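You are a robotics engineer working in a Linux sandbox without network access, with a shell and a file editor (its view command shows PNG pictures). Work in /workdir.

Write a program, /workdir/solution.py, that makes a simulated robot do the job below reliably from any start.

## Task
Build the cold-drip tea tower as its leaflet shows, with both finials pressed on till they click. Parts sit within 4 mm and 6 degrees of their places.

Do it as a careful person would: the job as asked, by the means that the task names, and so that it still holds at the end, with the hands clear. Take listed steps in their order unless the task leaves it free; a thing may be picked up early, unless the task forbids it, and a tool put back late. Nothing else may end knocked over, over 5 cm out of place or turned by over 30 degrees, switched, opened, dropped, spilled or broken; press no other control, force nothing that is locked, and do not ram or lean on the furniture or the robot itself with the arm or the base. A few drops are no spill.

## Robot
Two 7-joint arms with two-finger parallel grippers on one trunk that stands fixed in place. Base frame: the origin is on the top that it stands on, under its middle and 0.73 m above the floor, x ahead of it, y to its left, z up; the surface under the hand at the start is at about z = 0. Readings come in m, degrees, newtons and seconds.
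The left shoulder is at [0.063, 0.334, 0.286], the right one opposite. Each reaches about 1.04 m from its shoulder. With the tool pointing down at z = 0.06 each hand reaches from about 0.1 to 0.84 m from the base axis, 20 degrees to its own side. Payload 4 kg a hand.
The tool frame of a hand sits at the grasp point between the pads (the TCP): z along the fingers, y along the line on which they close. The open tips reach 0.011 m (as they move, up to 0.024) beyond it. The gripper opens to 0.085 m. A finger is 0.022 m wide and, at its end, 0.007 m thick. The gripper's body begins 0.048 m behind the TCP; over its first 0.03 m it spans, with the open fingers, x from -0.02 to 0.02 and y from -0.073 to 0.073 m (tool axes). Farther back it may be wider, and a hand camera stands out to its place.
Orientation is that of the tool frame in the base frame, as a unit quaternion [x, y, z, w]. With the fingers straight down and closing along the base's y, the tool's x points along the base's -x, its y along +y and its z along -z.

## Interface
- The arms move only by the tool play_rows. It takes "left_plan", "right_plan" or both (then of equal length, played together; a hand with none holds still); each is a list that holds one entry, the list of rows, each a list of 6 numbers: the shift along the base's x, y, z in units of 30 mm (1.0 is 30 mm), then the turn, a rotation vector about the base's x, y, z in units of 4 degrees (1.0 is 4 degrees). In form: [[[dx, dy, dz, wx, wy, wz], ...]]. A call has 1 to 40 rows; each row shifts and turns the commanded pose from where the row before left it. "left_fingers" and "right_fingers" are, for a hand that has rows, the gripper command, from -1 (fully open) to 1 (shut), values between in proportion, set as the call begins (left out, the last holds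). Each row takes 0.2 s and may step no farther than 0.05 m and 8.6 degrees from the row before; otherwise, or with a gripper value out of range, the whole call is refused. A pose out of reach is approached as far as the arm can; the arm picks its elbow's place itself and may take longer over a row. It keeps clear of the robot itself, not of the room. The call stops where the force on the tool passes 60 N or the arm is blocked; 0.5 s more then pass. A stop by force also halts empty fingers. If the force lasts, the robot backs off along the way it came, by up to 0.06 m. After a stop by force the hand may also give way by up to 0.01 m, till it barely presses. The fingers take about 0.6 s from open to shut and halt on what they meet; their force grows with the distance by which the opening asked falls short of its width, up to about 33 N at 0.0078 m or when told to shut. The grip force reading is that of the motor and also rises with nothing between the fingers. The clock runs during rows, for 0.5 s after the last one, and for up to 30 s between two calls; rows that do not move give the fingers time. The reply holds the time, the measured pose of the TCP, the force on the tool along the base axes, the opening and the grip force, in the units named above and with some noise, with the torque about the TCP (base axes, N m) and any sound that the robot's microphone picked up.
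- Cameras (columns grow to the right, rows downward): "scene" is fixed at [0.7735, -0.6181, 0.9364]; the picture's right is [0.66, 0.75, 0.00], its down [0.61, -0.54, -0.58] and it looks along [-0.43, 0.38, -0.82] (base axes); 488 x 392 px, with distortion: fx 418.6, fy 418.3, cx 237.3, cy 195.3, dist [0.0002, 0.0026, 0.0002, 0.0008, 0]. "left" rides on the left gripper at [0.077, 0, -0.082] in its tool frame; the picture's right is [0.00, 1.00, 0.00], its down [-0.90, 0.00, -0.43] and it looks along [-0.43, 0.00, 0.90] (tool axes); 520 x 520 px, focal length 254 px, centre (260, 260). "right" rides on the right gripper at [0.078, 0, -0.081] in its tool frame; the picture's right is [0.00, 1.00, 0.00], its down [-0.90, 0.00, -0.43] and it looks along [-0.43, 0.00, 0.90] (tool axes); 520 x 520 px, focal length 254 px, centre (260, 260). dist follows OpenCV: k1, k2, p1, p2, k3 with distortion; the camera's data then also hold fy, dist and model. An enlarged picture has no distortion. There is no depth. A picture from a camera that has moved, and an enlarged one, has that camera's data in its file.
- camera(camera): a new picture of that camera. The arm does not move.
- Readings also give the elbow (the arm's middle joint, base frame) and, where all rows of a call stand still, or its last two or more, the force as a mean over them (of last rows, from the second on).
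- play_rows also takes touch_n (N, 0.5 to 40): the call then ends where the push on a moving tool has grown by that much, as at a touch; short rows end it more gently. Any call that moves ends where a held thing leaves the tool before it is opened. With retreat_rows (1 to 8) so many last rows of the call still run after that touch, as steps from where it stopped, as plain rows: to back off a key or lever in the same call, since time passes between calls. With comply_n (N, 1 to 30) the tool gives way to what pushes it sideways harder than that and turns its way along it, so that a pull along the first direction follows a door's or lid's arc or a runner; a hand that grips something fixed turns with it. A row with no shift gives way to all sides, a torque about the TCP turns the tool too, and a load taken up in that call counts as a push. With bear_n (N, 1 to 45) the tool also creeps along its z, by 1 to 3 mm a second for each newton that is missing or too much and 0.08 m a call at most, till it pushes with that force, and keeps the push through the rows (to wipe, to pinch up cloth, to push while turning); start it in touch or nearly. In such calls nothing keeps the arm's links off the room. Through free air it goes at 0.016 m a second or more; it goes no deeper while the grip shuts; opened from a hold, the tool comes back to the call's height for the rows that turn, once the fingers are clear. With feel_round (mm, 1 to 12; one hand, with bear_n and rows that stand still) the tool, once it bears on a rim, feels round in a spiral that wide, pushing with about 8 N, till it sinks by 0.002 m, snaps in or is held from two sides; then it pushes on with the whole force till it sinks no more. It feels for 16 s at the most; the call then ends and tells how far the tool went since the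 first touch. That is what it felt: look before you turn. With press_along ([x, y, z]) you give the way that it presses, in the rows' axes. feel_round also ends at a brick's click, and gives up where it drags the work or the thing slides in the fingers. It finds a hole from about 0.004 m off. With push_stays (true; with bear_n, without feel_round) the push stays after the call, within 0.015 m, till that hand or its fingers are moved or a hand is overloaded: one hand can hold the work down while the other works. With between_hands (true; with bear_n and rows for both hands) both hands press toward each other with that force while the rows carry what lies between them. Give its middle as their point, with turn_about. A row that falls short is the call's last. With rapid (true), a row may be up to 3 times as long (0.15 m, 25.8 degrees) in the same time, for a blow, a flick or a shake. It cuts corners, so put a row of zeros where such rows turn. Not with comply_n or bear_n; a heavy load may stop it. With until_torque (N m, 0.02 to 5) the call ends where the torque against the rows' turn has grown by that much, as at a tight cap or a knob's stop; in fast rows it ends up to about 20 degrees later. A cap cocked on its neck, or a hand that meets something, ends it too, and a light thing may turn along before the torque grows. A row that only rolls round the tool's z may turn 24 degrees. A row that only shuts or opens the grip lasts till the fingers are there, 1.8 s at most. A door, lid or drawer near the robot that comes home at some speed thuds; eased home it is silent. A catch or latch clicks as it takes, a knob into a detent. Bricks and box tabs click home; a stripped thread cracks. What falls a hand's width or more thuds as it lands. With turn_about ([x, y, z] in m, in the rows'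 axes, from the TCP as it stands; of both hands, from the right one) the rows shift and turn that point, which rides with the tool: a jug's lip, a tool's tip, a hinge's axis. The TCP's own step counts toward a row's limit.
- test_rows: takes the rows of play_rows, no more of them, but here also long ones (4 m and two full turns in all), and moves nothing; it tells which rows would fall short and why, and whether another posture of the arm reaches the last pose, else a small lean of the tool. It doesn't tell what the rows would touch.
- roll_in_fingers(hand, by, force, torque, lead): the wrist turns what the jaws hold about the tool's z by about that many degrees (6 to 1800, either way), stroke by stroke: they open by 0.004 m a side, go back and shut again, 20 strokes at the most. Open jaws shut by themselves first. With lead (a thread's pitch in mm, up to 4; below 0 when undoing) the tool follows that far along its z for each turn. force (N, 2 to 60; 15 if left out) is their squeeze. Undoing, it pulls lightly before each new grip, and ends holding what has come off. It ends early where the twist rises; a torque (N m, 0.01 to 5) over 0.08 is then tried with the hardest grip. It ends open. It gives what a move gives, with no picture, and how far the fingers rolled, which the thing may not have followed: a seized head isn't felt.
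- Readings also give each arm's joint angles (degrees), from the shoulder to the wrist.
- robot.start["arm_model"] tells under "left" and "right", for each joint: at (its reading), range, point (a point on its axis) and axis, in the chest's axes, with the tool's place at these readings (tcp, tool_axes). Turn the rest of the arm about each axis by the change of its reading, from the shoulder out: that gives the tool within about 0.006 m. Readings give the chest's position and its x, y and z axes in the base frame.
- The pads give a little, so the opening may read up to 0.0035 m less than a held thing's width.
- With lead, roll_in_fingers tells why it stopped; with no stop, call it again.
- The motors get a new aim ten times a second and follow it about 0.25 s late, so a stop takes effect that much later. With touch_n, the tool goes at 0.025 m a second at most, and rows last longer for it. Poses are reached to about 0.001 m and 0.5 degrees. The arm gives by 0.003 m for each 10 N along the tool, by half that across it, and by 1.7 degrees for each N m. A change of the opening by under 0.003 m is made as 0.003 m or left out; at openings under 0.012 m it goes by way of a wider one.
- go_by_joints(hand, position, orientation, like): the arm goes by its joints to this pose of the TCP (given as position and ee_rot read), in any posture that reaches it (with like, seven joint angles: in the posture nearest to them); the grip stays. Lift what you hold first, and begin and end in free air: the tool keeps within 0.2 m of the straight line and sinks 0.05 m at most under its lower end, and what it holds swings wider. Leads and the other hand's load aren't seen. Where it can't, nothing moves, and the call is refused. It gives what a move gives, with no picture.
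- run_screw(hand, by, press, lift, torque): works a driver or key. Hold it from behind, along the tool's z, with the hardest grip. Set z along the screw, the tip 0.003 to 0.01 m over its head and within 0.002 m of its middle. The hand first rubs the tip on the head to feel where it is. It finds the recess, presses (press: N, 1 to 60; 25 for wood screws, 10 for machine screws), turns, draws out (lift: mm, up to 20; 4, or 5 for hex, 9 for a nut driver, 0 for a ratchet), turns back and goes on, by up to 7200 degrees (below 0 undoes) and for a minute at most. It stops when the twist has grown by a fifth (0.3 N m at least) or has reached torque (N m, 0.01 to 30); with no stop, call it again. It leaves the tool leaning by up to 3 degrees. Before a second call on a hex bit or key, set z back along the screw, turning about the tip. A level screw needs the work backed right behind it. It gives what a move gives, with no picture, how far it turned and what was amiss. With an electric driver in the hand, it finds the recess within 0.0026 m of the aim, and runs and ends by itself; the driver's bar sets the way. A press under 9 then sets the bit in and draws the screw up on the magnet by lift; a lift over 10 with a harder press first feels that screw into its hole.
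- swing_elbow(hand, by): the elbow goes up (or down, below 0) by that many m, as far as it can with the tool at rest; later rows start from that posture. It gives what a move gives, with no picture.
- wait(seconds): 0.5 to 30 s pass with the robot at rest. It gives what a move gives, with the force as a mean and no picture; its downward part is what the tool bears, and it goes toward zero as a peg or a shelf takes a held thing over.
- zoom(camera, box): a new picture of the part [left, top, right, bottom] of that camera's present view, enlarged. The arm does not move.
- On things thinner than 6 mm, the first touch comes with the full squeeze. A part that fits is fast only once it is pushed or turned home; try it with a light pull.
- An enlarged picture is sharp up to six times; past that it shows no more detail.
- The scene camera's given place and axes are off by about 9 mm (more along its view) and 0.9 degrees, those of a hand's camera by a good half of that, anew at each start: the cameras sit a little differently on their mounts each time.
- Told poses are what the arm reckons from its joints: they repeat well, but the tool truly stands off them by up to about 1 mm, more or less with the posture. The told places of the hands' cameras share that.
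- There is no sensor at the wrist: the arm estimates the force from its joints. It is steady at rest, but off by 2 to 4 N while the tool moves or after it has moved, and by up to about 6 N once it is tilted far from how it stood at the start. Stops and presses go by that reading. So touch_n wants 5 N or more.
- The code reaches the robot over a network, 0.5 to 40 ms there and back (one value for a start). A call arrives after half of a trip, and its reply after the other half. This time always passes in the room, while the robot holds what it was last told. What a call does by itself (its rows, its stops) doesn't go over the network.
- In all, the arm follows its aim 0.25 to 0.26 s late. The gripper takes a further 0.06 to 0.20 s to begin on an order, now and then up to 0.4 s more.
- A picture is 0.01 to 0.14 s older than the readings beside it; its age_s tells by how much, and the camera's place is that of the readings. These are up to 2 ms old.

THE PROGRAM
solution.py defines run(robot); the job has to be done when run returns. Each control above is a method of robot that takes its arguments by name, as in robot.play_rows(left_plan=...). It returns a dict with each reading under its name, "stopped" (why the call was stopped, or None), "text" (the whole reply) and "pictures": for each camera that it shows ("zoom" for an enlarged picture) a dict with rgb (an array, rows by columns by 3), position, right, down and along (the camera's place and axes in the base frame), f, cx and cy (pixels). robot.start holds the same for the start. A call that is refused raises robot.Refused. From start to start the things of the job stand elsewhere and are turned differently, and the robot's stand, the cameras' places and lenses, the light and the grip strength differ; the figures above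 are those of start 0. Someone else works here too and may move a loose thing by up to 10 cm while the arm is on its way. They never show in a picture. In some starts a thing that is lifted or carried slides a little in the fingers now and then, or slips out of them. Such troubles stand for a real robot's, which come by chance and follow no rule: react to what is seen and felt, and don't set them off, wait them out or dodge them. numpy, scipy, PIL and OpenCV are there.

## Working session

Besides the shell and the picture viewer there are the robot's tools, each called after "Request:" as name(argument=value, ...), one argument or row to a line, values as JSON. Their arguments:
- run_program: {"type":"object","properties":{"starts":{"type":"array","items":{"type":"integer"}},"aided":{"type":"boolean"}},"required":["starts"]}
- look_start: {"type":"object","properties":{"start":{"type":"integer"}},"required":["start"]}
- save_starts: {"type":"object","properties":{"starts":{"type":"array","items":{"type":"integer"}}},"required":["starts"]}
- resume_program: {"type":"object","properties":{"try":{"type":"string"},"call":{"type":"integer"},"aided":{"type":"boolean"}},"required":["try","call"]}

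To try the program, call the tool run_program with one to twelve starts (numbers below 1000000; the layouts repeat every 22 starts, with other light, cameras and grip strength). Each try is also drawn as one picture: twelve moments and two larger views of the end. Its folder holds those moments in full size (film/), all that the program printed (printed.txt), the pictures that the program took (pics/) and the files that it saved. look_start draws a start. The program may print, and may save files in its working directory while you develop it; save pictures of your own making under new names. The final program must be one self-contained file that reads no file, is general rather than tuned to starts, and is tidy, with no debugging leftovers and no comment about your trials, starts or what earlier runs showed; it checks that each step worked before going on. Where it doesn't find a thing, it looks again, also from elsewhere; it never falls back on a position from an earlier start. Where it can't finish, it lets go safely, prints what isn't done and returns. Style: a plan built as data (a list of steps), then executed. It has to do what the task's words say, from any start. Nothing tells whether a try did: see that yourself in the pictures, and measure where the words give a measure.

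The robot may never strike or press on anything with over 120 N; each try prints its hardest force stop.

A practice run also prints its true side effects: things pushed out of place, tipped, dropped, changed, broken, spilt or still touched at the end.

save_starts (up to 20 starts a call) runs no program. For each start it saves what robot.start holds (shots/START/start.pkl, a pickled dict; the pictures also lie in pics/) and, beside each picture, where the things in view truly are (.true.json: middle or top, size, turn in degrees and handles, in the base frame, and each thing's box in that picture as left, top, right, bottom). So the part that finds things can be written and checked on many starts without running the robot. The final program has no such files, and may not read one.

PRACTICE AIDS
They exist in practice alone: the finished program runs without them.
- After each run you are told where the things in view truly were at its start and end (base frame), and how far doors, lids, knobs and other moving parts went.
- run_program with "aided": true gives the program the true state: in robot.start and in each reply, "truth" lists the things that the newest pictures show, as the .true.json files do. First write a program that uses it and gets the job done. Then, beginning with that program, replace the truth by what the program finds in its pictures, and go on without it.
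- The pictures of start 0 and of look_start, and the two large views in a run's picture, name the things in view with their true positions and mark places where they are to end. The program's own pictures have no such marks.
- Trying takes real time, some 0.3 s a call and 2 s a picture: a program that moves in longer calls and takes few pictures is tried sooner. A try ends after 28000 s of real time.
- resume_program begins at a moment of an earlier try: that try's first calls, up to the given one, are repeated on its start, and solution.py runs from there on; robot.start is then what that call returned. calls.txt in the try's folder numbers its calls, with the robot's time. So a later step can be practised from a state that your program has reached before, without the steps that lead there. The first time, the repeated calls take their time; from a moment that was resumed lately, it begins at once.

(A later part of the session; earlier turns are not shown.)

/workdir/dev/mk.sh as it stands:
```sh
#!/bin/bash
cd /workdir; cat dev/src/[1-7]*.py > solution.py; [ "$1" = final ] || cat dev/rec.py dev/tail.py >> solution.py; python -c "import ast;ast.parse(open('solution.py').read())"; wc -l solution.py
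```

```bash
cd /workdir/dev; cat src/40_bench*
```

```text
# ---------------------------------------------------------------- the bench and what stands on it

TABLE_DEPTH = 800
LOOSE_HEIGHT = 130                # nothing loose stands taller than this


def carpet(height):
    """A block over the whole table."""
    return Block(frame_at([0, 0, height - 500]), (3000, 3000, 500))


@dataclass
class Bench:
    """What is known of the table and of the things on it."""
    arms: list
    edge: np.ndarray = None       # on the table's front edge, x along it, y away from the wall
    leaflet: Thing = None
    base: Thing = None
    holders: list = field(default_factory=list)
    loose: list = field(default_factory=list)
    built: dict = field(default_factory=dict)
    used_spots: list = field(default_factory=list)
    mistaken: list = field(default_factory=list)      # parts that were missed in their places during this step

    def fixtures(self):
        """The blocks of what stands fast on the table."""
        blocks = MAST + [block for arm in self.arms for block in arm.pedestal]
        if self.leaflet:
            length, width, _ = LEAFLET.slab
            blocks.append(box(self.leaflet.frame, [0, 0, -14], (length + 6, width + 8, 20)))
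            blocks.append(box(frame_at(self.leaflet.foot, self.leaflet.heading), [90, 0, -10], (35, width, 130)))
        return blocks

    def bounds(self):
        """The blocks of the wall and of the stretch of the table that holds other people's things."""
        if self.edge is None:
            return []
        return [box(self.edge, [0, -TABLE_DEPTH - 215, 500], (2000, 200, 1000)),
                box(self.edge, [-1000, -430, 40], (840, 250, 40))]

    def on_table(self, points, margin=0):
        """Whether each point is over the stretch of the table that belongs to the job."""
        along, out, _ = np.moveaxis(within(self.edge, points), -1, 0)
        return (np.abs(along - 340) < 480 - margin) & (np.abs(out + TABLE_DEPTH / 2) < TABLE_DEPTH / 2 - margin)

    def tower(self):
        return [self.base, *self.built.values()]

    def things(self):
        return [thing for thing in [*self.tower(), *self.holders, *self.loose] if thing]

    def forget_setbacks(self):
        for record in [self.mistaken] + [arm.barred for arm in self.arms]:
            record.clear()

    def other(self, arm):
        return next(a for a in self.arms if a is not arm)

    def park_pose(self, arm):
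        """Where an idle arm waits: the left one beside the table, the right one over the leaflet."""
        along = 0 if self.edge is None else heading_of(self.edge[:3, 0])
        return arm.from_polar([380, along + (65 if arm.name == "left" else 14), 430, 0, 0])

    def obstacles(self, arm, without=None, parked=True):
        """All that an arm has to keep clear of, but for the table top."""
        other = self.other(arm)
        return (self.fixtures() + self.bounds() + other.blocks(self.park_pose(other) if parked else other.pose)
                + [block for thing in self.things() if thing is not without for block in thing.blocks()])

    def supports(self, step):
        """The parts that take the part of a step, by the x of their places."""
        if step.on is BASE:
            return {0: self.base}
        return {done.x: thing for done, thing in self.built.items() if done.kind is step.on and step.x in (0, done.x)}

    def seat(self, step):
        """Where the part of a step has to go, as the parts under it stand."""
        supports = self.supports(step)
        feet = np.array([thing.foot + self.base.frame[:3, 0] * (step.x - x) for x, thing in supports.items()])
        heading = self.base.heading
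        if len(supports) == 2:
            heading = heading_of(supports[PEG_X].foot - supports[-PEG_X].foot)
        return frame_at([*feet.mean(0)[:2], self.base.foot[2] + step.z], heading)


# ---------------------------------------------------------------- choosing grasps and paths

HIGHEST = 520                     # that a hand travels
TILTS = (0, -15, 15, -30, 30, -42)
STEEP_TILTS = (22, 38, 44, -50, -58)
# Grasps for a part in a corner: the tilt, and how far from the middle of the pads it is pinched.
EDGE_PINCHES = ((0, -6), (0, 6), (10, -6), (-10, 6), (20, -3), (-20, 3))


def ready_opening(kind):
    """How far the fingers open to reach round a part and to let go of it."""
    return min(FULL_OPENING, kind.width + 18)


def slide_room(kind):
    """How far an upright part can slide down before it leaves the fingers."""
    return kind.height - kind.grip_low


def lift_height(thing):
    """How far over its grasp the hand is clear of a part, and the part of its holder."""
    if thing.lying:
        return 50
    return max(slide_room(thing.kind) + 22, 60)


def resting(thing):
    """The frame in which a part that is let go comes to rest: the nearest of its stances."""
    lean, z = min(thing.kind.stances, key=lambda stance: abs(stance[0] - thing.lean) + abs(stance[1] - thing.foot[2]))
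    return frame_at([*thing.foot[:2], z], heading_of(thing.axis) if lean else thing.heading, lean)


def grasps(thing, cornered):
    """The hand poses that take hold of a part, and costs for how far they are from its plainest grasp."""
    kind, tip = thing.kind, finger_tip(thing.kind.width)
    turns = (0, 180) if kind.slab or thing.lying else range(0, 360, 15)
    if kind is FINIAL and thing.lying:          # it can also be gripped askew, or by its ends
        turns = range(0, 360, 10) if cornered else (*turns, -20, 20, 160, 200, 90, 270)
    pinches = [(tilt, np.clip(tilt / 7.5, -4, 4)) for tilt in (TILTS if thing.upright else TILTS + STEEP_TILTS)]
    lower_down = (0, 26, 52) if thing.lying and kind in COLUMNS else (0,)
    poses, costs = [], []
    for turn, (tilt, aside), down in itertools.product(turns, EDGE_PINCHES if cornered else pinches, lower_down):
        cosine, sine = np.cos(np.radians(tilt)), np.sin(np.radians(tilt))
        side_drop, askew = 11 * abs(sine) - aside * sine, abs(level(thing.heading + turn + 90) @ thing.axis)
        if thing.upright:
            depth = 6
            point = thing.foot + thing.axis * (kind.grip_low + depth * cosine + side_drop)
            costs.append((tilt / 20) ** 2 + 10 * askew)
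        else:
            point = thing.foot + thing.axis * (kind.pinched_at(askew > 0.4) - down)
            depth = min((min(point[2], kind.width / 2) - (4 if thing.tumbled else 2) - side_drop) / cosine, 15)
            costs.append((tilt / 50) ** 2 + askew + down / 10 + 4 * (0.4 < askew < 0.9))
        poses.append(pose_with([aside, 0, tip - depth], point, thing.heading + turn, tilt))
    return np.array(poses), np.array(costs)


def upright_tilt(grip):
    """The hand's tilt at which a part, held so, stands upright."""
    return np.degrees(np.arctan2(-grip[0, 2], -grip[2, 2]))


def placements(kind, grip, seat):
    """The hand poses that put a part, held so, upright on a seat."""
    headings = heading_of(seat[:3, 0]) + np.arange(0, 360, 180 if kind.slab else 15)
    return np.array([pose_with(grip[:3, 3], seat[:3, 3], heading, upright_tilt(grip)) for heading in headings])


def awkwardness(arm, poses, opening, rise, blocks):
    """A cost for working at each pose and up to a height over it; infinite where that can't be done."""
    column = np.stack([raised(poses, height) for height in np.linspace(0, rise, 4)], 1)
    room, hand = arm.joint_room(column).min(1), hand_spheres(opening)
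    for barred in arm.barred:
        apart = np.column_stack([(poses - barred)[:, :2], wrap(poses - barred)[:, 3:]])
        room[(np.abs(apart) < (25, 25, 20, 8)).all(1)] = 0
    cost = np.full(len(poses), np.inf)
    able = np.flatnonzero(room > 0)
    if len(able):
        spread = column[able].reshape(-1, 5)
        gap = np.minimum(hand_gap(spread, hand, blocks), arm.link_gap(spread, blocks)).reshape(len(able), -1).min(1)
        gap = np.minimum(gap, hand_gap(poses[able], hand, [carpet(0)]) + 8)
        _, lift, _, _, bend, twist = arm.posture(poses[able])[0].T
        cost[able] = np.where(gap < 2.5, np.inf, 20 / np.clip(gap, 2.5, 30) + 8 / (np.minimum(room[able], 30) + 2)
                              + (twist / 130) ** 2 + (np.minimum(lift - 10, 0) / 20) ** 2
                              + (np.minimum(bend - 50, 0) / 15) ** 2)
    return cost


def placement_costs(bench, arm, thing, grip, seat):
    poses = placements(thing.kind, grip, seat)
    if abs(poses[0, 4]) > 92:
        return poses, np.full(len(poses), np.inf)
    rise = max(thing.kind.plunge + 35, lift_height(Thing(thing.kind, seat)) - 10)
    costs = awkwardness(arm, poses, ready_opening(thing.kind), rise, bench.obstacles(arm, thing))
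    return poses, costs + (poses[:, 4] / 60) ** 2


def holds(bench, thing, cornered=False):
    """The holds (cost, arm, grasp) that can be taken on a part, the best first."""
    found, (poses, oddness) = [], grasps(thing, cornered)
    for arm in bench.arms:
        costs = awkwardness(arm, poses, ready_opening(thing.kind), lift_height(thing), bench.obstacles(arm, thing))
        found += [(cost, arm, pose) for cost, pose in zip(costs + oddness, poses) if np.isfinite(cost)]
    return sorted(found, key=lambda hold: hold[0])


def turning_holds(bench, thing, lean):
    """The holds (cost, arm, grasp, the hand's tilt) by which a part can be put on the table with this lean."""
    found = []
    for cost, arm, grasp in holds(bench, thing) or holds(bench, thing, cornered=True):
        grip, as_it_is = grip_of(grasp, thing), abs(thing.lean - lean) < 10
        tilt = grasp[4] if as_it_is else min(wrap(upright_tilt(grip) + np.array([lean, -lean])), key=abs)
        if abs(tilt) < 68 and (as_it_is or abs(grip[1, 2]) < 0.05):
            found.append((cost + (tilt / 40) ** 2, arm, grasp, tilt))
    return sorted(found, key=lambda hold: hold[0])


def best_way(bench, things, seat):
    """The best way (cost, thing, arm, grasp) to take one of these parts and put it on a seat, or None."""
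    found, onward = [], {}
    for thing in things:
        for cost, arm, grasp in holds(bench, thing) if thing.grips_true else []:
            grip = grip_of(grasp, thing)
            key = thing, arm, round(upright_tilt(grip)), round(np.linalg.norm(grip[:3, 3]) / 10)
            if key not in onward:
                onward[key] = placement_costs(bench, arm, thing, grip, seat)[1].min()
            if np.isfinite(onward[key]):
                found.append((cost + onward[key], thing, arm, grasp))
    return min(found, key=lambda way: way[0], default=None)


def free_spots(bench, thing, few, used):
    """The few best spots (cost, point) to put a part down on: roomy ones, near, and away from those already used."""
    cells = GRID[::10, ::10]
    spots = np.vstack([thing.middle * [1, 1, 0], cells[bench.on_table(cells, 70) & (cells[..., 0] > 60)]])
    blocks = bench.fixtures() + bench.bounds() + [block for other in bench.things() if other is not thing
                                                  for block in other.blocks()]
    room = np.min([block.distance(spots + UP * 20) for block in blocks], axis=0) - thing.kind.radius
    costs = np.maximum(100 - room, 0) / 40 + np.linalg.norm(spots - thing.middle, axis=1) / 150
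    costs += 4 * sum(np.linalg.norm(spots - spot, axis=1) < 70 for spot in used)
    return [(costs[i], spots[i]) for i in np.argsort(costs) if room[i] > 25][:few]


def shifts(bench, thing, stance, few):
    """Ways (cost, arm, grasp, hand pose) to put a part on one of a few spots in a stance; the best first."""
    found, spots = {}, free_spots(bench, thing, few, bench.used_spots if stance[0] else [])
    height = Thing(thing.kind, frame_at(UP * stance[1], 0, stance[0])).middle[2]
    places = list(itertools.product(range(len(spots)), range(0, 360, 30)))
    for cost, arm, grasp, tilt in turning_holds(bench, thing, stance[0])[:5] if spots else []:
        held = Thing(thing.kind, grip_of(grasp, thing))
        turned = -heading_of(tool_axes(np.array([0, 0, 0, 0, tilt])) @ held.axis) if stance[0] else 0
        poses = np.array([pose_with(held.middle, spots[i][1] + UP * height, turn + turned, tilt) for i, turn in places])
        costs = cost + awkwardness(arm, poses, ready_opening(thing.kind), 60, bench.obstacles(arm, thing))
        for (i, turn), total, pose in zip(places, costs, poses):
            outcome = i, turn if stance[0] else 0
            if total + spots[i][0] < found.get(outcome, [np.inf])[0]:
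                found[outcome] = total + spots[i][0], arm, grasp, pose
    return sorted(found.values(), key=lambda way: way[0])


def way_back(bench, arm):
    """The pose that puts a held part back in its place off the tower, or else likewise on a free spot."""
    held, thing = Thing(arm.held.kind, arm.grip), Thing(arm.held.kind, tool_frame(arm.source) @ arm.grip)
    spots, height = free_spots(bench, thing, 12, [thing.middle * [1, 1, 0]]), np.ptp(thing.points[:, 2]) / 2
    places = list(itertools.product(spots, range(0, 360, 30)))
    poses = np.array([arm.source] + [pose_with(held.middle, spot + UP * height, turn, arm.source[4])
                                     for (_, spot), turn in places])
    costs = awkwardness(arm, poses, ready_opening(thing.kind), 60, bench.obstacles(arm))
    off_tower = np.linalg.norm((thing.middle - bench.base.foot)[:2]) > PEG_X + 8
    return poses[np.argmin(costs + ([-20 if off_tower else np.inf] + [cost for (cost, _), _ in places]))]


def best_shift(bench, thing, seat, last=False):
    """The best way (cost, thing, arm, grasp, hand pose) to put a part down so that it can be seated, or None.

    A part is stood up; if that is hard where it lies, it is first laid down another way, unless this is the last go.
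    """
    start = thing.frame

    def followed_up(ways):
        for cost, arm, grasp, pose in ways:
            thing.frame = resting(Thing(thing.kind, tool_frame(pose) @ grip_of(grasp, thing)))
            onward = best_way(bench, [thing], seat) or thing.lying and best_shift(bench, thing, seat, True)
            thing.frame = start
            if onward:
                yield cost + onward[0], thing, arm, grasp, pose

    found = []
    for stance in sorted(thing.kind.stances):
        lays = 0 < stance[0] < 180 and not (last or thing.upright or any(way[0] < 15 for way in found))
        if stance == (0, 0) or lays:
            ways = shifts(bench, thing, stance, 2 if last else 30)
            found += itertools.islice(followed_up(ways[:80]), 1 if last else 8)
    return min(found, key=lambda way: way[0], default=None)


def vantage(bench, arm, point, turn, tilt, distance, clear_of):
    """A pose, over a height and as near as can be to the wished one, from which the camera sees a point."""
    wishes = np.array(list(itertools.product(range(-100, 101, 25), range(-30, 31, 15), (0, 50, 100))))
    bearing = heading_of(point - arm.shoulder)
    poses = np.array([pose_with([60, 0, distance + back - 82], point, bearing + a, b) for a, b, back in wishes])
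    costs = awkwardness(arm, poses, arm.opening, 0, bench.obstacles(arm) + [carpet(clear_of)])
    costs += (((wishes - [turn, tilt, 0]) / [25, 15, 60]) ** 2).sum(1) + np.where(poses[:, 0] > -20, 0, np.inf)
    if np.isinf(costs.min()):
        raise NoPath(f"the {arm.name} hand cannot look there")
    return poses[costs.argmin()]


def grown_ways(start, end, ceiling, clear, chance):
    """Chains of polar corners from start to end, found by growing two trees of clear legs towards each other."""
    scale = np.array([1, 8, 1, 2, 4])
    low = [200, min(start[1], end[1]) - 25, LOOSE_HEIGHT, -170, -50]
    high = [750, max(start[1], end[1]) + 25, ceiling, 170, 30]

    def nearest(tree, corner):
        return min(tree, key=lambda branch: np.linalg.norm((branch[-1] - corner) * scale))

    def pruned(corners):
        """The corners without those that can be cut."""
        far = next(i for i in range(len(corners) - 1, 0, -1) if i == 1 or clear([corners[0], corners[i]]))
        return corners[:1] + (pruned(corners[far:]) if far < len(corners) - 1 else corners[-1:])

    trees = [[start]], [[end]]
    for side in (0, 1) * 250:
        aim = chance.uniform(low, high)
        branch = nearest(trees[side], aim)
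        step = (aim - branch[-1]) * (chance.uniform(size=5) < 0.7)
        corner = branch[-1] + step * min(chance.uniform(60, 300) / (np.linalg.norm(step * scale) + 1), 1)
        if clear([branch[-1], corner]):
            trees[side].append(branch + [corner])
            other = nearest(trees[1 - side], corner)
            if clear([corner, other[-1]]):
                yield pruned((branch + [corner] + other[::-1])[::1 - 2 * side])


def route(arm, goal, hand, blocks):
    """Poses, a row apart, that lead the arm and its load clear of the blocks to a goal; None if there are none.

    Between its ends the way keeps above all that may stand loose on the table; a load, which may slip, is kept low.
    Where the elbow would drift too far for the room at the goal, it ends early, in a place to put the elbow up.
    """
    start, end, ends = arm.polar(arm.pose), arm.polar(goal), np.array([arm.pose, goal])
    blocks, cruise = blocks + [carpet(0)], LOOSE_HEIGHT + 40 + (arm.held.kind.grip_low if arm.held else 0)
    end_elbows, end_gaps = np.array([arm.chain(arm.joints)[0][3], arm.posture(goal)[1]]), hand_gap(ends, hand, blocks)
    least_room = min(0, arm.joint_room(ends).min() - 1)
    least_link_gap = min(10, arm.link_gap(ends, blocks, end_elbows).min() - 3)

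    def over(corner, z):
        """The corner, raised towards z as far as the arm can follow."""
        for height in np.arange(max(z, corner[2]), corner[2], -20):
            if arm.joint_room(arm.from_polar([*corner[:2], height, *corner[3:]])) > 0:
                return np.array([*corner[:2], height, *corner[3:]])
        return corner

    def free(poses, elbows=None):
        """Whether each pose has the wanted gap, or near the ends as much as they have."""
        away = np.linalg.norm(poses[:, None, :3] - ends[:, :3], axis=2)
        needed = np.minimum((end_gaps - 1.5 + 0.12 * np.maximum(away - 50, 0)).min(1), wanted)
        return (hand_gap(poses, hand, blocks) >= needed) & (arm.link_gap(poses, blocks, elbows) >= least_link_gap)

    def clear(corners):
        poses = arm.sweep(corners)
        between = np.linalg.norm(poses[:, None, :2] - ends[:, :2], axis=2).min(1) > 70
        return ((poses[between, 2] > cruise - 1).all() and arm.joint_room(poses).min() >= least_room
                and free(poses).all())

    def followed(corners):
        """A cost for the rows that are left over or for a drifted elbow, and the rows to go through these corners."""
        rows = arm.sweep(corners)
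        fine = np.vstack([np.linspace(a, b, 3, endpoint=False) for a, b in itertools.pairwise(rows)] + [rows[-1:]])
        joints, elbows = arm.follow(fine)
        passed = np.logical_and.accumulate(free(fine[:len(elbows)], elbows)).sum()
        drift = abs(joints[-1, 2]) if passed == len(fine) else np.inf
        if drift < arm.most_drift(joints[-1], goal, blocks):
            return 0, rows
        roomy = hand_gap(rows, hand, blocks) > 25
        for i in range((passed - 1) // 3, 2, -1):
            if roomy[i] and abs(joints[3 * i, 2]) > 8 and arm.can_unfold(joints[3 * i], rows[i], hand, blocks):
                return len(rows) - 1 - i, rows[:i + 1]
        return 2 * drift, rows

    ceilings = [max(cruise, *ends[:, 2]) + 50] * bool(arm.held) + [HIGHEST]
    for seed, (wanted, ceiling) in enumerate(itertools.product((30, 14, 10), ceilings)):
        plain = [[start, end]] + [[start, over(start, z), over(end, z), end] for z in np.arange(cruise, ceiling, 40)]
        grown, ways = grown_ways(start, end, ceiling, clear, np.random.default_rng(seed)), []
        for cost, rows in map(followed, itertools.islice(filter(clear, itertools.chain(plain, grown)), 14)):
            if cost < 6:
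                return rows
            ways += [(cost, rows)] * bool(cost < (np.inf if ceiling == HIGHEST else 24))
        if ways:
            return min(ways, key=lambda way: way[0])[1]
    return None
```

```bash
cd /workdir/dev; sed -n 1,270p src/70_job*
```

```text
# ---------------------------------------------------------------- doing the job

TOUCH = 8                     # newtons that count as a touch
ATTEMPTS = 16                 # how often a step may be begun
# Where each hand looks to take in the table: along and across its front edge.
LOOKOUTS = {"left": ((560, -130), (300, -130), (60, -200), (90, -480)),
            "right": ((130, -480), (320, -480), (330, -200), (620, -250), (560, -500))}
# From where a hand looks at one spot: turn, tilt and distance.
ROUND_VIEWS = ((-100, 0, 250), (-40, -25, 270), (0, 0, 370), (40, 25, 270), (100, 0, 250))
SEARCH_VIEWS = ((-70, 25, 340), (0, -25, 340), (0, 0, 360), (70, 25, 340))
CLOSE_VIEWS = ((-60, 0, 220), (60, 0, 220))
# Where a part is offered to its seat, one after the other: along and across the hand's heading.
OFFERS = ((0, 0), (0, 0), (2, 0), (-2, 0), (0, 1.5), (0, -1.5))


class Builder:
    """The skills that the plan's steps call for."""

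    def __init__(self, robot):
        self.rig = Rig(robot)
        self.bench = Bench(self.rig.arms)
        self.pressed = []

    # -------- moving

    def check_hold(self, arm):
        """Make sure that a held part is still in the fingers, and not caught by a thinner bit farther up."""
        thing = arm.held
        if thing and arm.opening < 3:
            arm.held = None
            raise Missing(thing)
        if thing and arm.opening < arm.span - 5:
            arm.span, arm.holds_true = arm.opening, False
            arm.grip = nudged(arm.grip, [0, 0, -slide_room(thing.kind) + 8, 0, 0, 0])
            raise Setback(f"the {thing.kind.name} has slipped down in the fingers")

    def refuse(self, arm, goal):
        """Give up a goal, so that another one is chosen next time."""
        arm.barred.append(goal)
        raise NoPath(f"no clear path for the {arm.name} hand")

    def arrive(self, arm, goal, reply):
        """Check that a move has ended at its goal, with the part still in the fingers."""
        if reply["stopped"]:
            self.rig.call("wait", seconds=1)
        self.check_hold(arm)
        if "leant on" in reply["text"]:
            self.refuse(arm, goal)
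        if np.linalg.norm(arm.pose[:3] - goal[:3]) > 5:
            raise Setback(f"the {arm.name} hand was held up: {reply['stopped'] or 'out of reach'}")

    def go(self, arm, goal, opening=None, clear_of=0):
        """Travel to a pose, in stages if need be, clear of all that is known and of a height over the table."""
        blocks = self.bench.obstacles(arm, parked=False) + [carpet(clear_of)]
        self.raise_elbow(arm, blocks, DRIFT)
        for _ in range(4):
            poses = route(arm, goal, arm.laden(max(arm.opening, opening or 0)), blocks)
            if poses is None:
                break
            self.arrive(arm, poses[-1], self.rig.play(arm, poses, opening))
            there = np.allclose(tool_frame(poses[-1]), tool_frame(goal), atol=0.01)
            self.raise_elbow(arm, blocks, arm.most_drift(arm.joints, goal, blocks) if there else 3)
            if there:
                return
        self.refuse(arm, goal)

    def raise_elbow(self, arm, blocks, drift):
        """Put an elbow that has drifted aside by this much up again, if the hand has room to stray meanwhile."""
        goal = arm.pose
        if abs(arm.joints[2]) > drift and arm.can_unfold(arm.joints, goal, arm.laden(arm.opening), blocks):
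            self.arrive(arm, goal, self.rig.unfold(arm, goal))

    def check_links(self, arm, goal):
        """Make sure that the elbow, as it now stands, stays clear of everything on the way straight down to a pose."""
        poses = straight(arm.pose, goal, 12)
        _, elbows = arm.follow(poses)
        if arm.link_gap(poses[:len(elbows)], self.bench.obstacles(arm), elbows).min() < -5:
            self.refuse(arm, goal)

    def slide(self, arm, goal, **options):
        if goal[2] < arm.pose[2] - 3:
            self.check_links(arm, goal)
        self.arrive(arm, goal, self.rig.line(arm, goal, **options))

    def rise(self, arm, height):
        self.slide(arm, raised(pose_of(arm.aim), height), stride=10)

    def lower(self, arm, goal, force=TOUCH):
        """Go down towards a pose till the hand, or what it holds, bears on something."""
        self.check_links(arm, goal)
        reply = self.rig.line(arm, goal, stride=3, touch_n=force)
        self.arrive(arm, arm.pose, reply)

    def park(self, arm, clear_of=0):
        pose = self.bench.park_pose(arm)
        if np.linalg.norm(arm.pose[:3] - pose[:3]) > 10:
            self.go(arm, pose, clear_of=clear_of)

    def use(self, arm, clear_of=0):
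        """Leave the table to one arm."""
        self.park(self.bench.other(arm), clear_of)

    def overlook(self, arm, pose, heights, opening=None):
        """Go to the first of these heights over a pose at which the hand has room."""
        poses = np.array([raised(pose, height) for height in heights])
        costs = awkwardness(arm, poses, opening or arm.opening, 0, self.bench.obstacles(arm))
        self.go(arm, poses[np.argmax(costs < 5) if costs.min() < 5 else -1], opening)

    # -------- finding

    def visit(self, arm, looks, clear_of):
        """Go to these looks (point, turn, tilt, distance), as far as the arm can, and take a picture at each."""
        self.use(arm, clear_of)
        for look in looks:
            with contextlib.suppress(NoPath):
                self.go(arm, vantage(self.bench, arm, *look, clear_of), None if arm.held else FULL_OPENING, clear_of)
                yield self.rig.picture(arm)

    def scan_table(self, turn, clear_of):
        return [view for arm in self.rig.arms for view in self.visit(
            arm, [(placed(self.bench.edge, [*spot, 0]), turn, 0, 450) for spot in LOOKOUTS[arm.name]], clear_of)]

    def get_ready(self):
        """Raise the arms, find the table, the leaflet and the base, gauge the cameras and find the parts."""
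        bench, rig = self.bench, self.rig
        for arm in rig.arms:
            if arm.pose[2] < 340:
                self.slide(arm, raised(arm.pose, 340 - arm.pose[2]))
        for arm in rig.arms:
            rig.unfold(arm, bench.park_pose(arm))
        left, right = rig.arms
        self.go(left, left.from_polar([400, -20, 420, 0, 0]))
        views = [rig.picture(left), rig.picture(right)]
        bench.edge = Survey(views, bench.fixtures()).table_edge()
        for turn in (0, 50, -50):
            views += self.scan_table(turn, 280)
            survey = Survey(views, bench.fixtures())
            bench.edge = survey.table_edge()
            found = [survey.candidates(kind, kind.stances[0], bench.on_table(GRID), 1) for kind in (LEAFLET, BASE)]
            if all(best and best[0][0] > 0.25 for best in found):
                bench.leaflet, bench.base = (best[0][1] for best in found)
                break
        else:
            raise Setback("the base and the leaflet were not found")
        for arm in reversed(rig.arms):
            views += self.gauge_camera(arm)
        for reach in (60, 10):
            fit(views, [bench.leaflet], sliding(reach, 3), MAST)
        self.take_stock(views, False)
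        self.search(left)
        bench.holders += [Thing(REST, frame_at(shelf.foot * [1, 1, 0], shelf.heading))
                          for shelf in bench.loose if shelf.kind is SHELF]

    def gauge_camera(self, arm):
        """Look at the base from all round to learn how the camera sits; the wide views taken for it."""
        base = self.bench.base
        for _ in range(3):
            wide, close, arm.mount = [], [], np.eye(4)
            for view in self.visit(arm, [(base.foot, *wish) for wish in ROUND_VIEWS], LOOSE_HEIGHT):
                wide.append(view)
                close.append(self.rig.picture(arm, base.points, 25))
            if len(wide) > 2:
                match_readings(arm, wide)
                if calibrate(arm, wide + close, base, self.bench.fixtures()) > 0.55:
                    return wide
            self.find_tower(arm)
        raise Setback(f"the {arm.name} camera could not be gauged")

    def find_tower(self, arm):
        """Find the base anew near its last place, and with it all that stands on it."""
        bench, base = self.bench, self.bench.base
        top = max(LOOSE_HEIGHT, *(thing.points[:, 2].max() for thing in bench.tower()))
        views = list(self.visit(arm, [(base.foot, turn, 0, top + 260) for turn in (-70, 0, 70)], top))
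        near = np.linalg.norm(GRID - base.foot, axis=2) < 160
        for _, found in Survey(views, bench.fixtures()).candidates(BASE, BASE.stances[0], near, 2):
            turn = wrap(2 * (found.heading - base.heading)) / 2
            change = frame_at(found.foot, base.heading + turn) @ np.linalg.inv(base.frame)
            if self.fit_tower(views, change, sliding(14, 6)):
                return

    def fit_tower(self, views, change, freedoms):
        """Fit the tower, moved by a change, to these views; whether they plainly show it, and it is left there."""
        fits = []
        for share in (0.25, 1):
            tower = [Thing(thing.kind, change @ thing.frame) for thing in self.bench.tower()]
            fits.append((fit(views, tower, np.multiply(freedoms, share), self.bench.fixtures()), tower))
        quality, tower = max(fits, key=lambda pair: pair[0])
        if quality < BASE.plain:
            return False
        for thing, seen in zip(self.bench.tower(), tower):
            thing.frame = seen.frame
        return True

    def wanted(self):
        """The kinds of the parts that are still needed and have no known place."""
        kinds = [step.kind for step in PLAN if step.action == "seat"] + [RACK]
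        for thing in self.bench.things() + [arm.held for arm in self.rig.arms if arm.held]:
            if thing.kind in kinds:
                kinds.remove(thing.kind)
        return kinds

    def take_stock(self, views, any_way):
        """Add the wanted parts that these views show, in their usual stances or in any way."""
        bench = self.bench
        blocks = bench.fixtures() + [block for thing in bench.tower() + bench.loose for block in thing.blocks()]
        allowed = bench.on_table(GRID) & np.all([block.distance(GRID + UP * 10) > 4 for block in blocks], axis=0)
        survey = Survey(views, blocks, self.screens(None))
        for thing in survey.find(self.wanted(), allowed, bench.things(), any_way, bench.mistaken):
            (bench.holders if thing.kind is RACK else bench.loose).append(thing)

    def search(self, arm, near=None):
        """Look for the wanted parts: round the place where one was last seen, then all over the table."""
        views = []
        if near is not None:
            views += self.visit(arm, [(near * [1, 1, 0], *wish) for wish in SEARCH_VIEWS], LOOSE_HEIGHT)
            self.take_stock(views, True)
        for turn in (50, -50):
            if set(self.wanted()) - {RACK}:
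                views += self.scan_table(turn, LOOSE_HEIGHT)
                self.take_stock(views, True)
                self.bench.mistaken.clear()

    def screens(self, thing):
        """The blocks that may hide a thing from a camera."""
        return self.bench.fixtures() + solid_blocks(other for other in self.bench.things() if other is not thing)

    def sight(self, arm, thing, reach, earlier=()):
        """Look closely at a loose part and put its place right; the view that was taken."""
        before, view = thing.frame, self.rig.picture(arm, thing.points, reach + 4)
        fitter = fit_any_way if thing.kind is FINIAL and reach >= 8 else fit_loose
        if fitter([*earlier, view], thing, reach, self.screens(thing)) < thing.kind.plain:
            thing.frame = before
            raise Missing(thing)
        return view

    def examine(self, thing):
        """Look closely at a loose part from several sides and put its place right."""
        arm = self.busy_arm()
        looks = self.visit(arm, [(thing.middle, *wish) for wish in CLOSE_VIEWS], LOOSE_HEIGHT)
        self.sight(arm, thing, 9, [self.rig.picture(arm, thing.points, 13) for _ in looks][:-1])

    def check_neighbours(self, arm, thing):
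        """Make sure that the tall parts round one are still where the hand's way takes them to be."""
        near = [other for other in self.bench.loose if other is not thing and other.kind.height > 40
                and np.linalg.norm(other.foot - thing.foot) < 220
                and not any(other.apart(old) < 10 for old in self.bench.mistaken)]
        view = near and self.rig.picture(arm)
        for other in near:
            blocks = self.screens(other)
            if shown_share(view, other, blocks) > 0.6 and all(
                    fit([view], [other.copy()], sliding(reach), blocks) < 0.45 for reach in (2, 6)):
                self.sight(arm, other, 9)

    # -------- picking

    def take_hold(self, arm, thing, grasp):
        """Shut the fingers on a part by this grasp; False if the look from above calls for a new choice."""
        rise, opening = lift_height(thing), ready_opening(thing.kind)
        hold, expected = np.linalg.inv(thing.frame) @ tool_frame(grasp), thing.points
        self.overlook(arm, grasp, np.linspace(max(rise, 160 - grasp[2]), rise, 4), opening)
        self.sight(arm, thing, 9)
        if np.linalg.norm(thing.points - expected, axis=1).max() > 5:
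            return False
        self.check_neighbours(arm, thing)
        self.slide(arm, raised(pose_of(thing.frame @ hold), rise), stride=5, touch_n=TOUCH)
        view = self.sight(arm, thing, 4)
        self.slide(arm, raised(pose_of(thing.frame @ hold), rise))
        self.slide(arm, pose_of(thing.frame @ hold), stride=5, touch_n=TOUCH)
```

```bash
cd /workdir/dev; sed -n 271,530p src/70_job*
```

```text
        self.sight(arm, thing, 1.5, [view])
        self.slide(arm, pose_of(thing.frame @ hold))
        self.rig.fingers(arm, 0)
        if not -4.5 < arm.opening - thing.kind.width < 11:
            self.rig.fingers(arm, opening)
            raise Missing(thing)
        return True

    def pick(self, arm, thing, grasp):
        """Take a part and lift it clear; whether it is in the hand. A grasp that goes wrong is not chosen again."""
        self.use(arm)
        try:
            if not self.take_hold(arm, thing, grasp):
                return False
        except Setback:
            arm.barred.append(grasp)
            raise
        self.bench.loose.remove(thing)
        arm.take(thing)
        self.rise(arm, lift_height(thing))
        return True

    def let_go(self, arm):
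        """Open the fingers and rise clear of the part."""
        thing, arm.held = arm.held, None
        self.rig.fingers(arm, ready_opening(thing.kind))
        self.rise(arm, lift_height(thing) - 10)

    def put_down(self, arm, pose):
        """Lower the held part at a pose till it rests, and leave it there."""
        thing = arm.held
        self.go(arm, raised(pose, lift_height(Thing(thing.kind, tool_frame(pose) @ arm.grip))))
        self.lower(arm, raised(pose, -4))
        if arm.pose[2] - pose[2] > slide_room(thing.kind):
            self.refuse(arm, pose)
        thing.frame = resting(thing)
        self.bench.loose.append(thing)
        self.let_go(arm)

    def put_back(self, arm):
        self.put_down(arm, way_back(self.bench, arm))

    def shift(self, things, seat):
        """Stand up or move one of these parts, none of which can be brought to the seat as it is."""
        ways = [best_shift(self.bench, thing, seat) for thing in things]
        if not any(ways):
            for arm in self.rig.arms:
                arm.barred.clear()
            self.examine(things[0])
            ways = [best_shift(self.bench, things[0], seat)]
        if not any(ways):
            raise Missing(things[0], "cannot be reached")
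        _, thing, arm, grasp, pose = min(filter(None, ways), key=lambda way: way[0])
        if self.pick(arm, thing, grasp):
            self.put_down(arm, pose)
            self.bench.used_spots.append(thing.middle * [1, 1, 0])

    def fetch(self, step):
        """Get the part of a step into a hand that can seat it."""
        for _ in range(8):
            things, seat = [thing for thing in self.bench.loose if thing.kind is step.kind], self.bench.seat(step)
            if not things:
                raise Setback(f"no {step.kind.name} was found")
            way = best_way(self.bench, things, seat)
            if way is None:
                self.shift(things, seat)
            elif self.pick(way[2], way[1], way[3]):
                return way[2]
        raise Setback(f"the {step.kind.name} was not picked up")

    # -------- seating

    def sight_tower(self, arm, reach, earlier=()):
        """Look at the tower and put its place right; this view and the earlier ones."""
        points = np.vstack([thing.points for thing in self.bench.tower()])
        views = [*earlier, self.rig.picture(arm, points, reach + 4)]
        freedoms, change = sliding(reach, reach / 3), frame_at(-UP * self.bench.base.foot[2])
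        if earlier:
            freedoms, change = freedoms + [[0, 0, 1, 0, 0, 0]], np.eye(4)
        if not self.fit_tower(views, change, freedoms):
            raise Missing(self.bench.base)
        return views

    def line_up(self, arm, step):
        """See the seat from both sides, then hold the part just over it; the pose in which the part will sit."""
        bench, thing = self.bench, arm.held
        poses, costs = placement_costs(bench, arm, thing, arm.grip, bench.seat(step))
        if not np.isfinite(costs.min()):
            arm.barred.append(arm.source)
            self.put_back(arm)
            raise Setback(f"the {thing.kind.name} cannot be seated as it was held")
        choice, low, views = costs.argmin(), thing.kind.plunge + 25, []
        high = max(max(part.points[:, 2].max() for part in bench.tower()) + 25 - step.z, low + 25)
        aside = level(poses[choice, 3] + 90) * (80 if thing.kind.slab else 35)
        aside *= np.sign(aside @ (arm.pose - poses[choice])[:3])
        for shift, height in ((aside, high), (-aside, low + 15)):
            with contextlib.suppress(NoPath):
                self.overlook(arm, shifted(poses[choice], shift), np.linspace(height, low + 10, 4))
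                views = self.sight_tower(arm, 3 if views else 8, views)
        self.go(arm, raised(placements(thing.kind, arm.grip, bench.seat(step))[choice], low))
        views = self.sight_tower(arm, 2 if views else 8, views)
        views.append(self.rig.picture(arm, np.vstack([thing.points, thing.points - UP * (low + 10)]), 4))
        if not fit_held(views[-1], arm):
            arm.holds_true = False
            raise Setback(f"the {thing.kind.name} has turned in the fingers")
        for support in bench.supports(step).values():
            fit(views, [support], sliding(1.5, 0.5 * bool(support.kind.slab)), self.screens(support))
        return placements(thing.kind, arm.grip, bench.seat(step))[choice]

    def offer(self, arm, step, along, across):
        """Lower the held part onto its seat, so far off the seen place; whether it went all the way down."""
        goal = self.line_up(arm, step)
        goal = shifted(goal, along * level(goal[3]) + across * level(goal[3] + 90))
        lowest = self.bench.seat(step)[2, 3] + min(step.kind.plunge / 2, 6)
        self.slide(arm, raised(goal, step.kind.plunge + 10), stride=5, touch_n=14)
        for force in (TOUCH, 14):
            self.lower(arm, raised(goal, -force * 0.6), force)
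            if step.kind is FINIAL or arm.held.foot[2] > lowest:
                straight_still = fit_held(self.rig.picture(arm, arm.held.points, 12), arm)
                if step.kind is FINIAL and not straight_still:
                    break
            if arm.held.foot[2] <= lowest:
                return True
        self.rise(arm, lowest + step.kind.plunge + 25 - arm.held.foot[2])
        return False

    def seat(self, step):
        """Bring a part to its seat, lower it by feel, let go and look at it."""
        if step not in self.bench.built:
            arm = next((arm for arm in self.rig.arms if arm.held), None) or self.fetch(step)
            if not any(self.offer(arm, step, *offset) for offset in OFFERS):
                self.put_back(arm)
                raise Setback(f"the {step.kind.name} did not go down onto its seat")
            self.bench.built[step] = Thing(step.kind, self.bench.seat(step))
            self.let_go(arm)
        self.inspect(self.busy_arm(), step)

    def inspect(self, arm, step):
        """Make sure that a part sits in its place, with looks from elsewhere if the first one leaves a doubt."""
        bench, thing, closes = self.bench, self.bench.built[step], []
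        looks = self.visit(arm, [(thing.middle, *wish) for wish in CLOSE_VIEWS], LOOSE_HEIGHT)
        for view in itertools.chain([None], looks):
            if view:
                self.sight_tower(arm, 6)
            expected = thing.frame
            closes.append(self.rig.picture(arm, thing.points, 10))
            quality = fit(closes[-1:], [thing], sliding(5, bool(thing.kind.slab)), self.screens(thing))
            if quality > thing.kind.plain and np.linalg.norm(thing.foot - expected[:3, 3]) < 3:
                return
            thing.frame = expected
        del bench.built[step]
        qualities = [fit(closes, [thing], tumbling(thing, reach), self.screens(thing)) for reach in (9, 6, 3)]
        if qualities[-1] < thing.kind.plain or thing.kind.plunge > lift_height(thing):
            raise Missing(thing)
        bench.loose.append(thing)
        raise Setback(f"the {thing.kind.name} sits askew")

    def press(self, step):
        """Press a finial home with the tips of the shut fingers, till it clicks."""
        bench, rig = self.bench, self.rig
        seated = next(done for done in bench.built if done.kind is FINIAL and done.x == step.x)
        finial = bench.built[seated]

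        def on_top(heading):
            return pose_with([0, 0, finger_tip(0)], finial.foot + UP * FINIAL.height, heading, 0)

        poses = np.array([on_top(heading) for heading in range(0, 360, 15)])
        costs = np.array([awkwardness(arm, poses, 0, 30, bench.obstacles(arm, finial))
                          + 2 * (arm is not self.busy_arm()) for arm in rig.arms])
        which, choice = np.unravel_index(costs.argmin(), costs.shape)
        arm = rig.arms[which]
        self.use(arm)
        self.go(arm, raised(poses[choice], 30), 0)
        self.sight_tower(arm, 4)
        self.inspect(arm, seated)
        pose = on_top(poses[choice, 3])
        self.go(arm, raised(pose, 30), 0)
        for force in (18, 26, 34):
            if rig.snaps == len(self.pressed):
                self.slide(arm, raised(pose, 6))
                rig.line(arm, raised(pose, -force), stride=1.2, touch_n=force)
        self.slide(arm, raised(pose, 30))
        if rig.snaps == len(self.pressed):
            raise Setback("the finial did not click")
        self.pressed.append(step)
        rig.snaps = len(self.pressed)
        finial.frame = frame_at(UP * (step.z - seated.z)) @ finial.frame

    # -------- the whole

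    def busy_arm(self):
        """The arm that is farther from where it waits."""
        return max(self.rig.arms, key=lambda arm: np.linalg.norm(arm.pose[:3] - self.bench.park_pose(arm)[:3]))

    def recover(self, setback, afresh):
        """Get the hands into free air, empty if afresh, and the knowledge of the table right again."""
        bench, arm, near = self.bench, self.busy_arm(), None
        if arm.pose[2] < LOOSE_HEIGHT + 30:
            self.rig.line(arm, raised(arm.pose, 60), stride=5, touch_n=15)
        if arm.held and (afresh or not arm.holds_true):
            self.put_back(arm)
        if isinstance(setback, NoPath):
            self.park(arm)
        elif isinstance(setback, Missing) and setback.thing is bench.base:
            self.find_tower(arm)
        elif isinstance(setback, Missing):
            near = setback.thing.middle
            bench.mistaken.append(setback.thing)
            bench.loose = [thing for thing in bench.loose if thing is not setback.thing]
        if not arm.held:
            self.search(arm, near)

    def carry_out(self, plan):
        """Do the steps in their order, going back to one whose part has come off; those that are not done."""
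        done, begun, setback = set(), dict.fromkeys(plan, 0), None
        while to_do := [step for step in plan if step not in done or step.action == "seat"
                        and step not in self.bench.built]:
            step = to_do[0]
            begun[step] += 1
            if begun[step] > ATTEMPTS:
                break
            try:
                if setback:
                    self.recover(setback, begun[step] % 4 == 0)
                getattr(self, step.action)(step)
                done.add(step)
                setback = None
                self.bench.forget_setbacks()
            except Setback as trouble:
                print(f"{step}: {trouble}")
                setback = trouble
        return to_do

    def stand_back(self):
        """Put back whatever is still held and take both hands away."""
        for arm in sorted(self.rig.arms, key=lambda arm: arm is not self.busy_arm()):
            for _ in range(2):
                with contextlib.suppress(Setback):
                    if arm.held:
                        self.put_back(arm)
                    self.park(arm)


def run(robot):
    builder, to_do = Builder(robot), PLAN
    try:
        builder.get_ready()
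        to_do = builder.carry_out(PLAN)
    except Setback as setback:
        print(f"Could not begin: {setback}")
    builder.stand_back()
    print("Not done: " + "; ".join(map(str, to_do)) if to_do else "The tower is built.")
```

```bash
cd /workdir/dev; cat lg.py res.py ev.py; ls -d /workdir/*/037* /workdir/tries/037* 2>/dev/null
```

```text
from ov import *
KINDS={k.name:k for k in [BASE,FLASK,WALNUT,SHELF,BREW,BASKET,BRASS,FINIAL,WATER,LID,NEEDLE,RACK,REST,LEAFLET]}
def read(run):
    return pickle.load(open(glob.glob(f'/workdir/runs/{run}/log.pkl')[0],'rb'))
class Log:
    def __init__(s,run):
        s.run=run; s.st,s.log=read(run); s.arms={h:Arm(h,s.st) for h in ('left','right')}
    def state(s,i):
        """arms as after entry i"""
        for n,kw,r in s.log[i::-1]:
            if isinstance(r,dict) and 'left_position' in r:
                for a in s.arms.values(): a.held=None; a.read(r)
                return r
    def bench(s,i):
        s.state(i); b=Bench(list(s.arms.values()))
        for n,kw,r in s.log[i::-1]:
            if n=='mark':
                b.edge=kw['edge']; b.leaflet=None if kw['leaflet'] is None else Thing(LEAFLET,kw['leaflet'])
                th=[Thing(KINDS[k],f) for k,f in kw['things']]; b.base=th[0] if th else None; b.loose=th[1:]
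                for h,m in kw['mounts'].items(): s.arms[h].mount=m
                break
        return b
    def view(s,n):
        name,kw,r=s.log[n]; s.state(n); a=s.arms[kw['camera']]; info=s.log[n+1][1]; a.mount=info["mount"]; a.datum=info.get("datum",a.datum); a.camera=info.get("camera",a.camera)
        v=View(decode(r['pictures']['zoom' if name=='zoom' else kw['camera']]),a); v.n=n; v.truth=r.get('truth',[]); v.zoom=name=='zoom'
        v.held=info['held'] and Thing(KINDS[info['held'][0]],info['held'][1]); v.load=v.held.blocks() if v.held else []
        return v
    def show(s,a=0,b=None):
        for i,(n,kw,r) in list(enumerate(s.log))[a:b]:
            if n=='view': continue
            if n=='mark': print(i,'##',kw['name'],kw['arg'])
            elif n=='setback': print(i,'!!',kw)
            elif n=='fit':
                d=np.linalg.inv(kw['before'][0])@kw['after'][0]
                print(i,'   fit',kw['who'],kw['kinds'][0],len(kw['kinds']),'q %.2f'%kw['q'],(kw['after'][0]-kw['before'][0])[:3,3].round(1),vec(d)[3:].round(1))
            elif isinstance(r,str): print(i,n,'REFUSED',r[:200])
            elif n in('camera','zoom'): print(i,n,kw['camera'],kw.get('box',''))
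            else:
                h=kw.get('hand') or ('left' if 'left_plan' in kw else 'right'); s.state(i); A=s.arms[h]
                opt={k:v for k,v in kw.items() if not k.endswith('plan') and k not in('position','orientation','like','hand')}
                ex=[l for l in r['text'].split('\n') if any(w in l for w in('reach','heard','felt','sank','went','meet'))]
                print(i,n[:4],h[0],len(kw.get(h+'_plan',[[]])[0]),{k[-7:]:np.round(v,2).tolist() for k,v in opt.items()} or '','t%.0f'%r['time'],A.pose.round(1),'o%.1f'%A.opening,'f',A.force.round(0),'q3 %.0f'%A.joints[2],(r['stopped'] or '')[:50],[e[:260] for e in ex] or '')
def full_bench(L,i):
    b=L.bench(i); kw=next(kw for n,kw,r in L.log[i::-1] if n=='mark'); nbuilt=kw['nbuilt']
    th=b.loose; steps=[s for s in PLAN if s.action=='seat']
    b.built=dict(zip(steps,th[:nbuilt])); rest=th[nbuilt:]; b.holders=[t for t in rest if t.kind in(RACK,REST)]; b.loose=[t for t in rest if t.kind not in(RACK,REST)]
    return b
def marks(L,name,arg=''): return [i for i,(n,kw,r) in enumerate(L.log) if n=='mark' and kw['name']==name and arg in kw['arg']]
if __name__=='__main__':
    L=Log(sys.argv[1]); L.show(*[int(x) for x in sys.argv[2:]])
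"""res.py RUN ENTRY [hookfile]: build a solution that goes on from the mark at this log entry; prints the call number."""
from lg import *
import base64,subprocess
run,at=sys.argv[1],int(sys.argv[2]); L=Log(run); n,kw,_=L.log[at]; assert n=='mark'
cams={}
for i,(m,k,r) in enumerate(L.log[:at]):
    if m=='view': cams[L.log[i-1][1]['camera']]=(k['datum'],k['camera'])
st={k:v for k,v in L.st.items()}
st['pictures']={h:{**p,'rgb':np.zeros((2,2,3),np.uint8)} for h,p in st['pictures'].items()}
pressed=sum('heard: snap' in r['text'] for _,_,r in L.log[:at] if isinstance(r,dict))
blob=base64.b64encode(pickle.dumps((st,kw,cams,pressed))).decode()
calls=sum(m not in('mark','view','fit','setback') for m,_,_ in L.log[:at])
subprocess.run(['./mk.sh'])
open('/workdir/solution.py','a').write(f'''
import base64
_st,_kw,_cams,_pressed=_pk.loads(base64.b64decode("{blob}"))
def _run(robot):
    now=robot.start; robot.start=_st
    B=Builder(robot); b=B.bench
    if 'left_position' not in now: now=robot.wait(seconds=0.5)
    for a in B.rig.arms:
        a.read(now); a.aim=a.frame; a.mount=_kw['mounts'][a.name]; a.datum,a.camera=_cams[a.name]
    K={{k.name:k for k in [BASE,FLASK,WALNUT,SHELF,BREW,BASKET,BRASS,FINIAL,WATER,LID,NEEDLE,RACK,REST]}}
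    th=[Thing(K[k],f) for k,f in _kw['things']]; nb=_kw['nbuilt']
    b.edge=_kw['edge']; b.leaflet=Thing(LEAFLET,_kw['leaflet']); b.base=th[0]
    seats=[s for s in PLAN if s.action=='seat']
    b.built=dict(zip(seats,th[1:1+nb])); b.holders=[t for t in th[1+nb:] if t.kind in(RACK,REST)]; b.loose=[t for t in th[1+nb:] if t.kind not in(RACK,REST)]
    B.pressed=[s for s in PLAN if s.action=='press'][:_pressed]; B.rig.snaps=_pressed
    _go(B,[s for s in PLAN if s not in b.built and s not in B.pressed])
def _go(B,plan):
    print('left',[str(s) for s in B.carry_out(plan[:2])]); B.stand_back()
'''+(open(sys.argv[3]).read() if len(sys.argv)>3 else ''))
print('call',calls,[r['time'] for _,_,r in L.log[:at] if isinstance(r,dict) and 'time' in r][-1])
from lg import *
import re
for run in sorted(glob.glob('/workdir/runs/'+sys.argv[1]+'/log.pkl')):
    run=run.split('/')[-2]; st,log=read(run); out=[]; hard=None; step=''
    for i,(n,kw,r) in enumerate(log):
        if n=='mark' and kw['name'] in('seat','press'): step=kw['arg'][18:]
        if n=='setback': out.append('%d %s !! %s %s'%(i,step,kw['text'][:34],'>'.join(kw['where'][1:])))
        if isinstance(r,str): out.append('%d REFUSED %s'%(i,r[:150]))
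        if isinstance(r,dict) and 'text' in r:
            t=r['text']; m=re.search('hardest press.*',t); hard=m.group(0) if m else hard
            for l in t.split('\n'):
                if 'leant' in l or 'heard' in l and 'snap' not in l or 'out of reach' in l: out.append('%d %s %s'%(i,step,l[:150]))
            if r.get('stopped') and 'force on the t' not in r['stopped'] or r.get('stopped') and 'touch_n' not in kw:
                h='left' if 'left_plan' in kw else 'right'; out.append('%d %s z%.0f %s'%(i,step,r[h+'_position'][2]*1000,r['stopped'][:90]))
    print('==',run,hard or ''); print('\n'.join(out))
/workdir/runs/037_start247
/workdir/runs/037_start250
/workdir/runs/037_start251
/workdir/runs/037_start252
/workdir/runs/037_start253
/workdir/runs/037_start254
/workdir/runs/037_start255
/workdir/runs/037_start256
/workdir/runs/037_start258
/workdir/runs/037_start259
/workdir/runs/037_start263
/workdir/runs/037_start277
```

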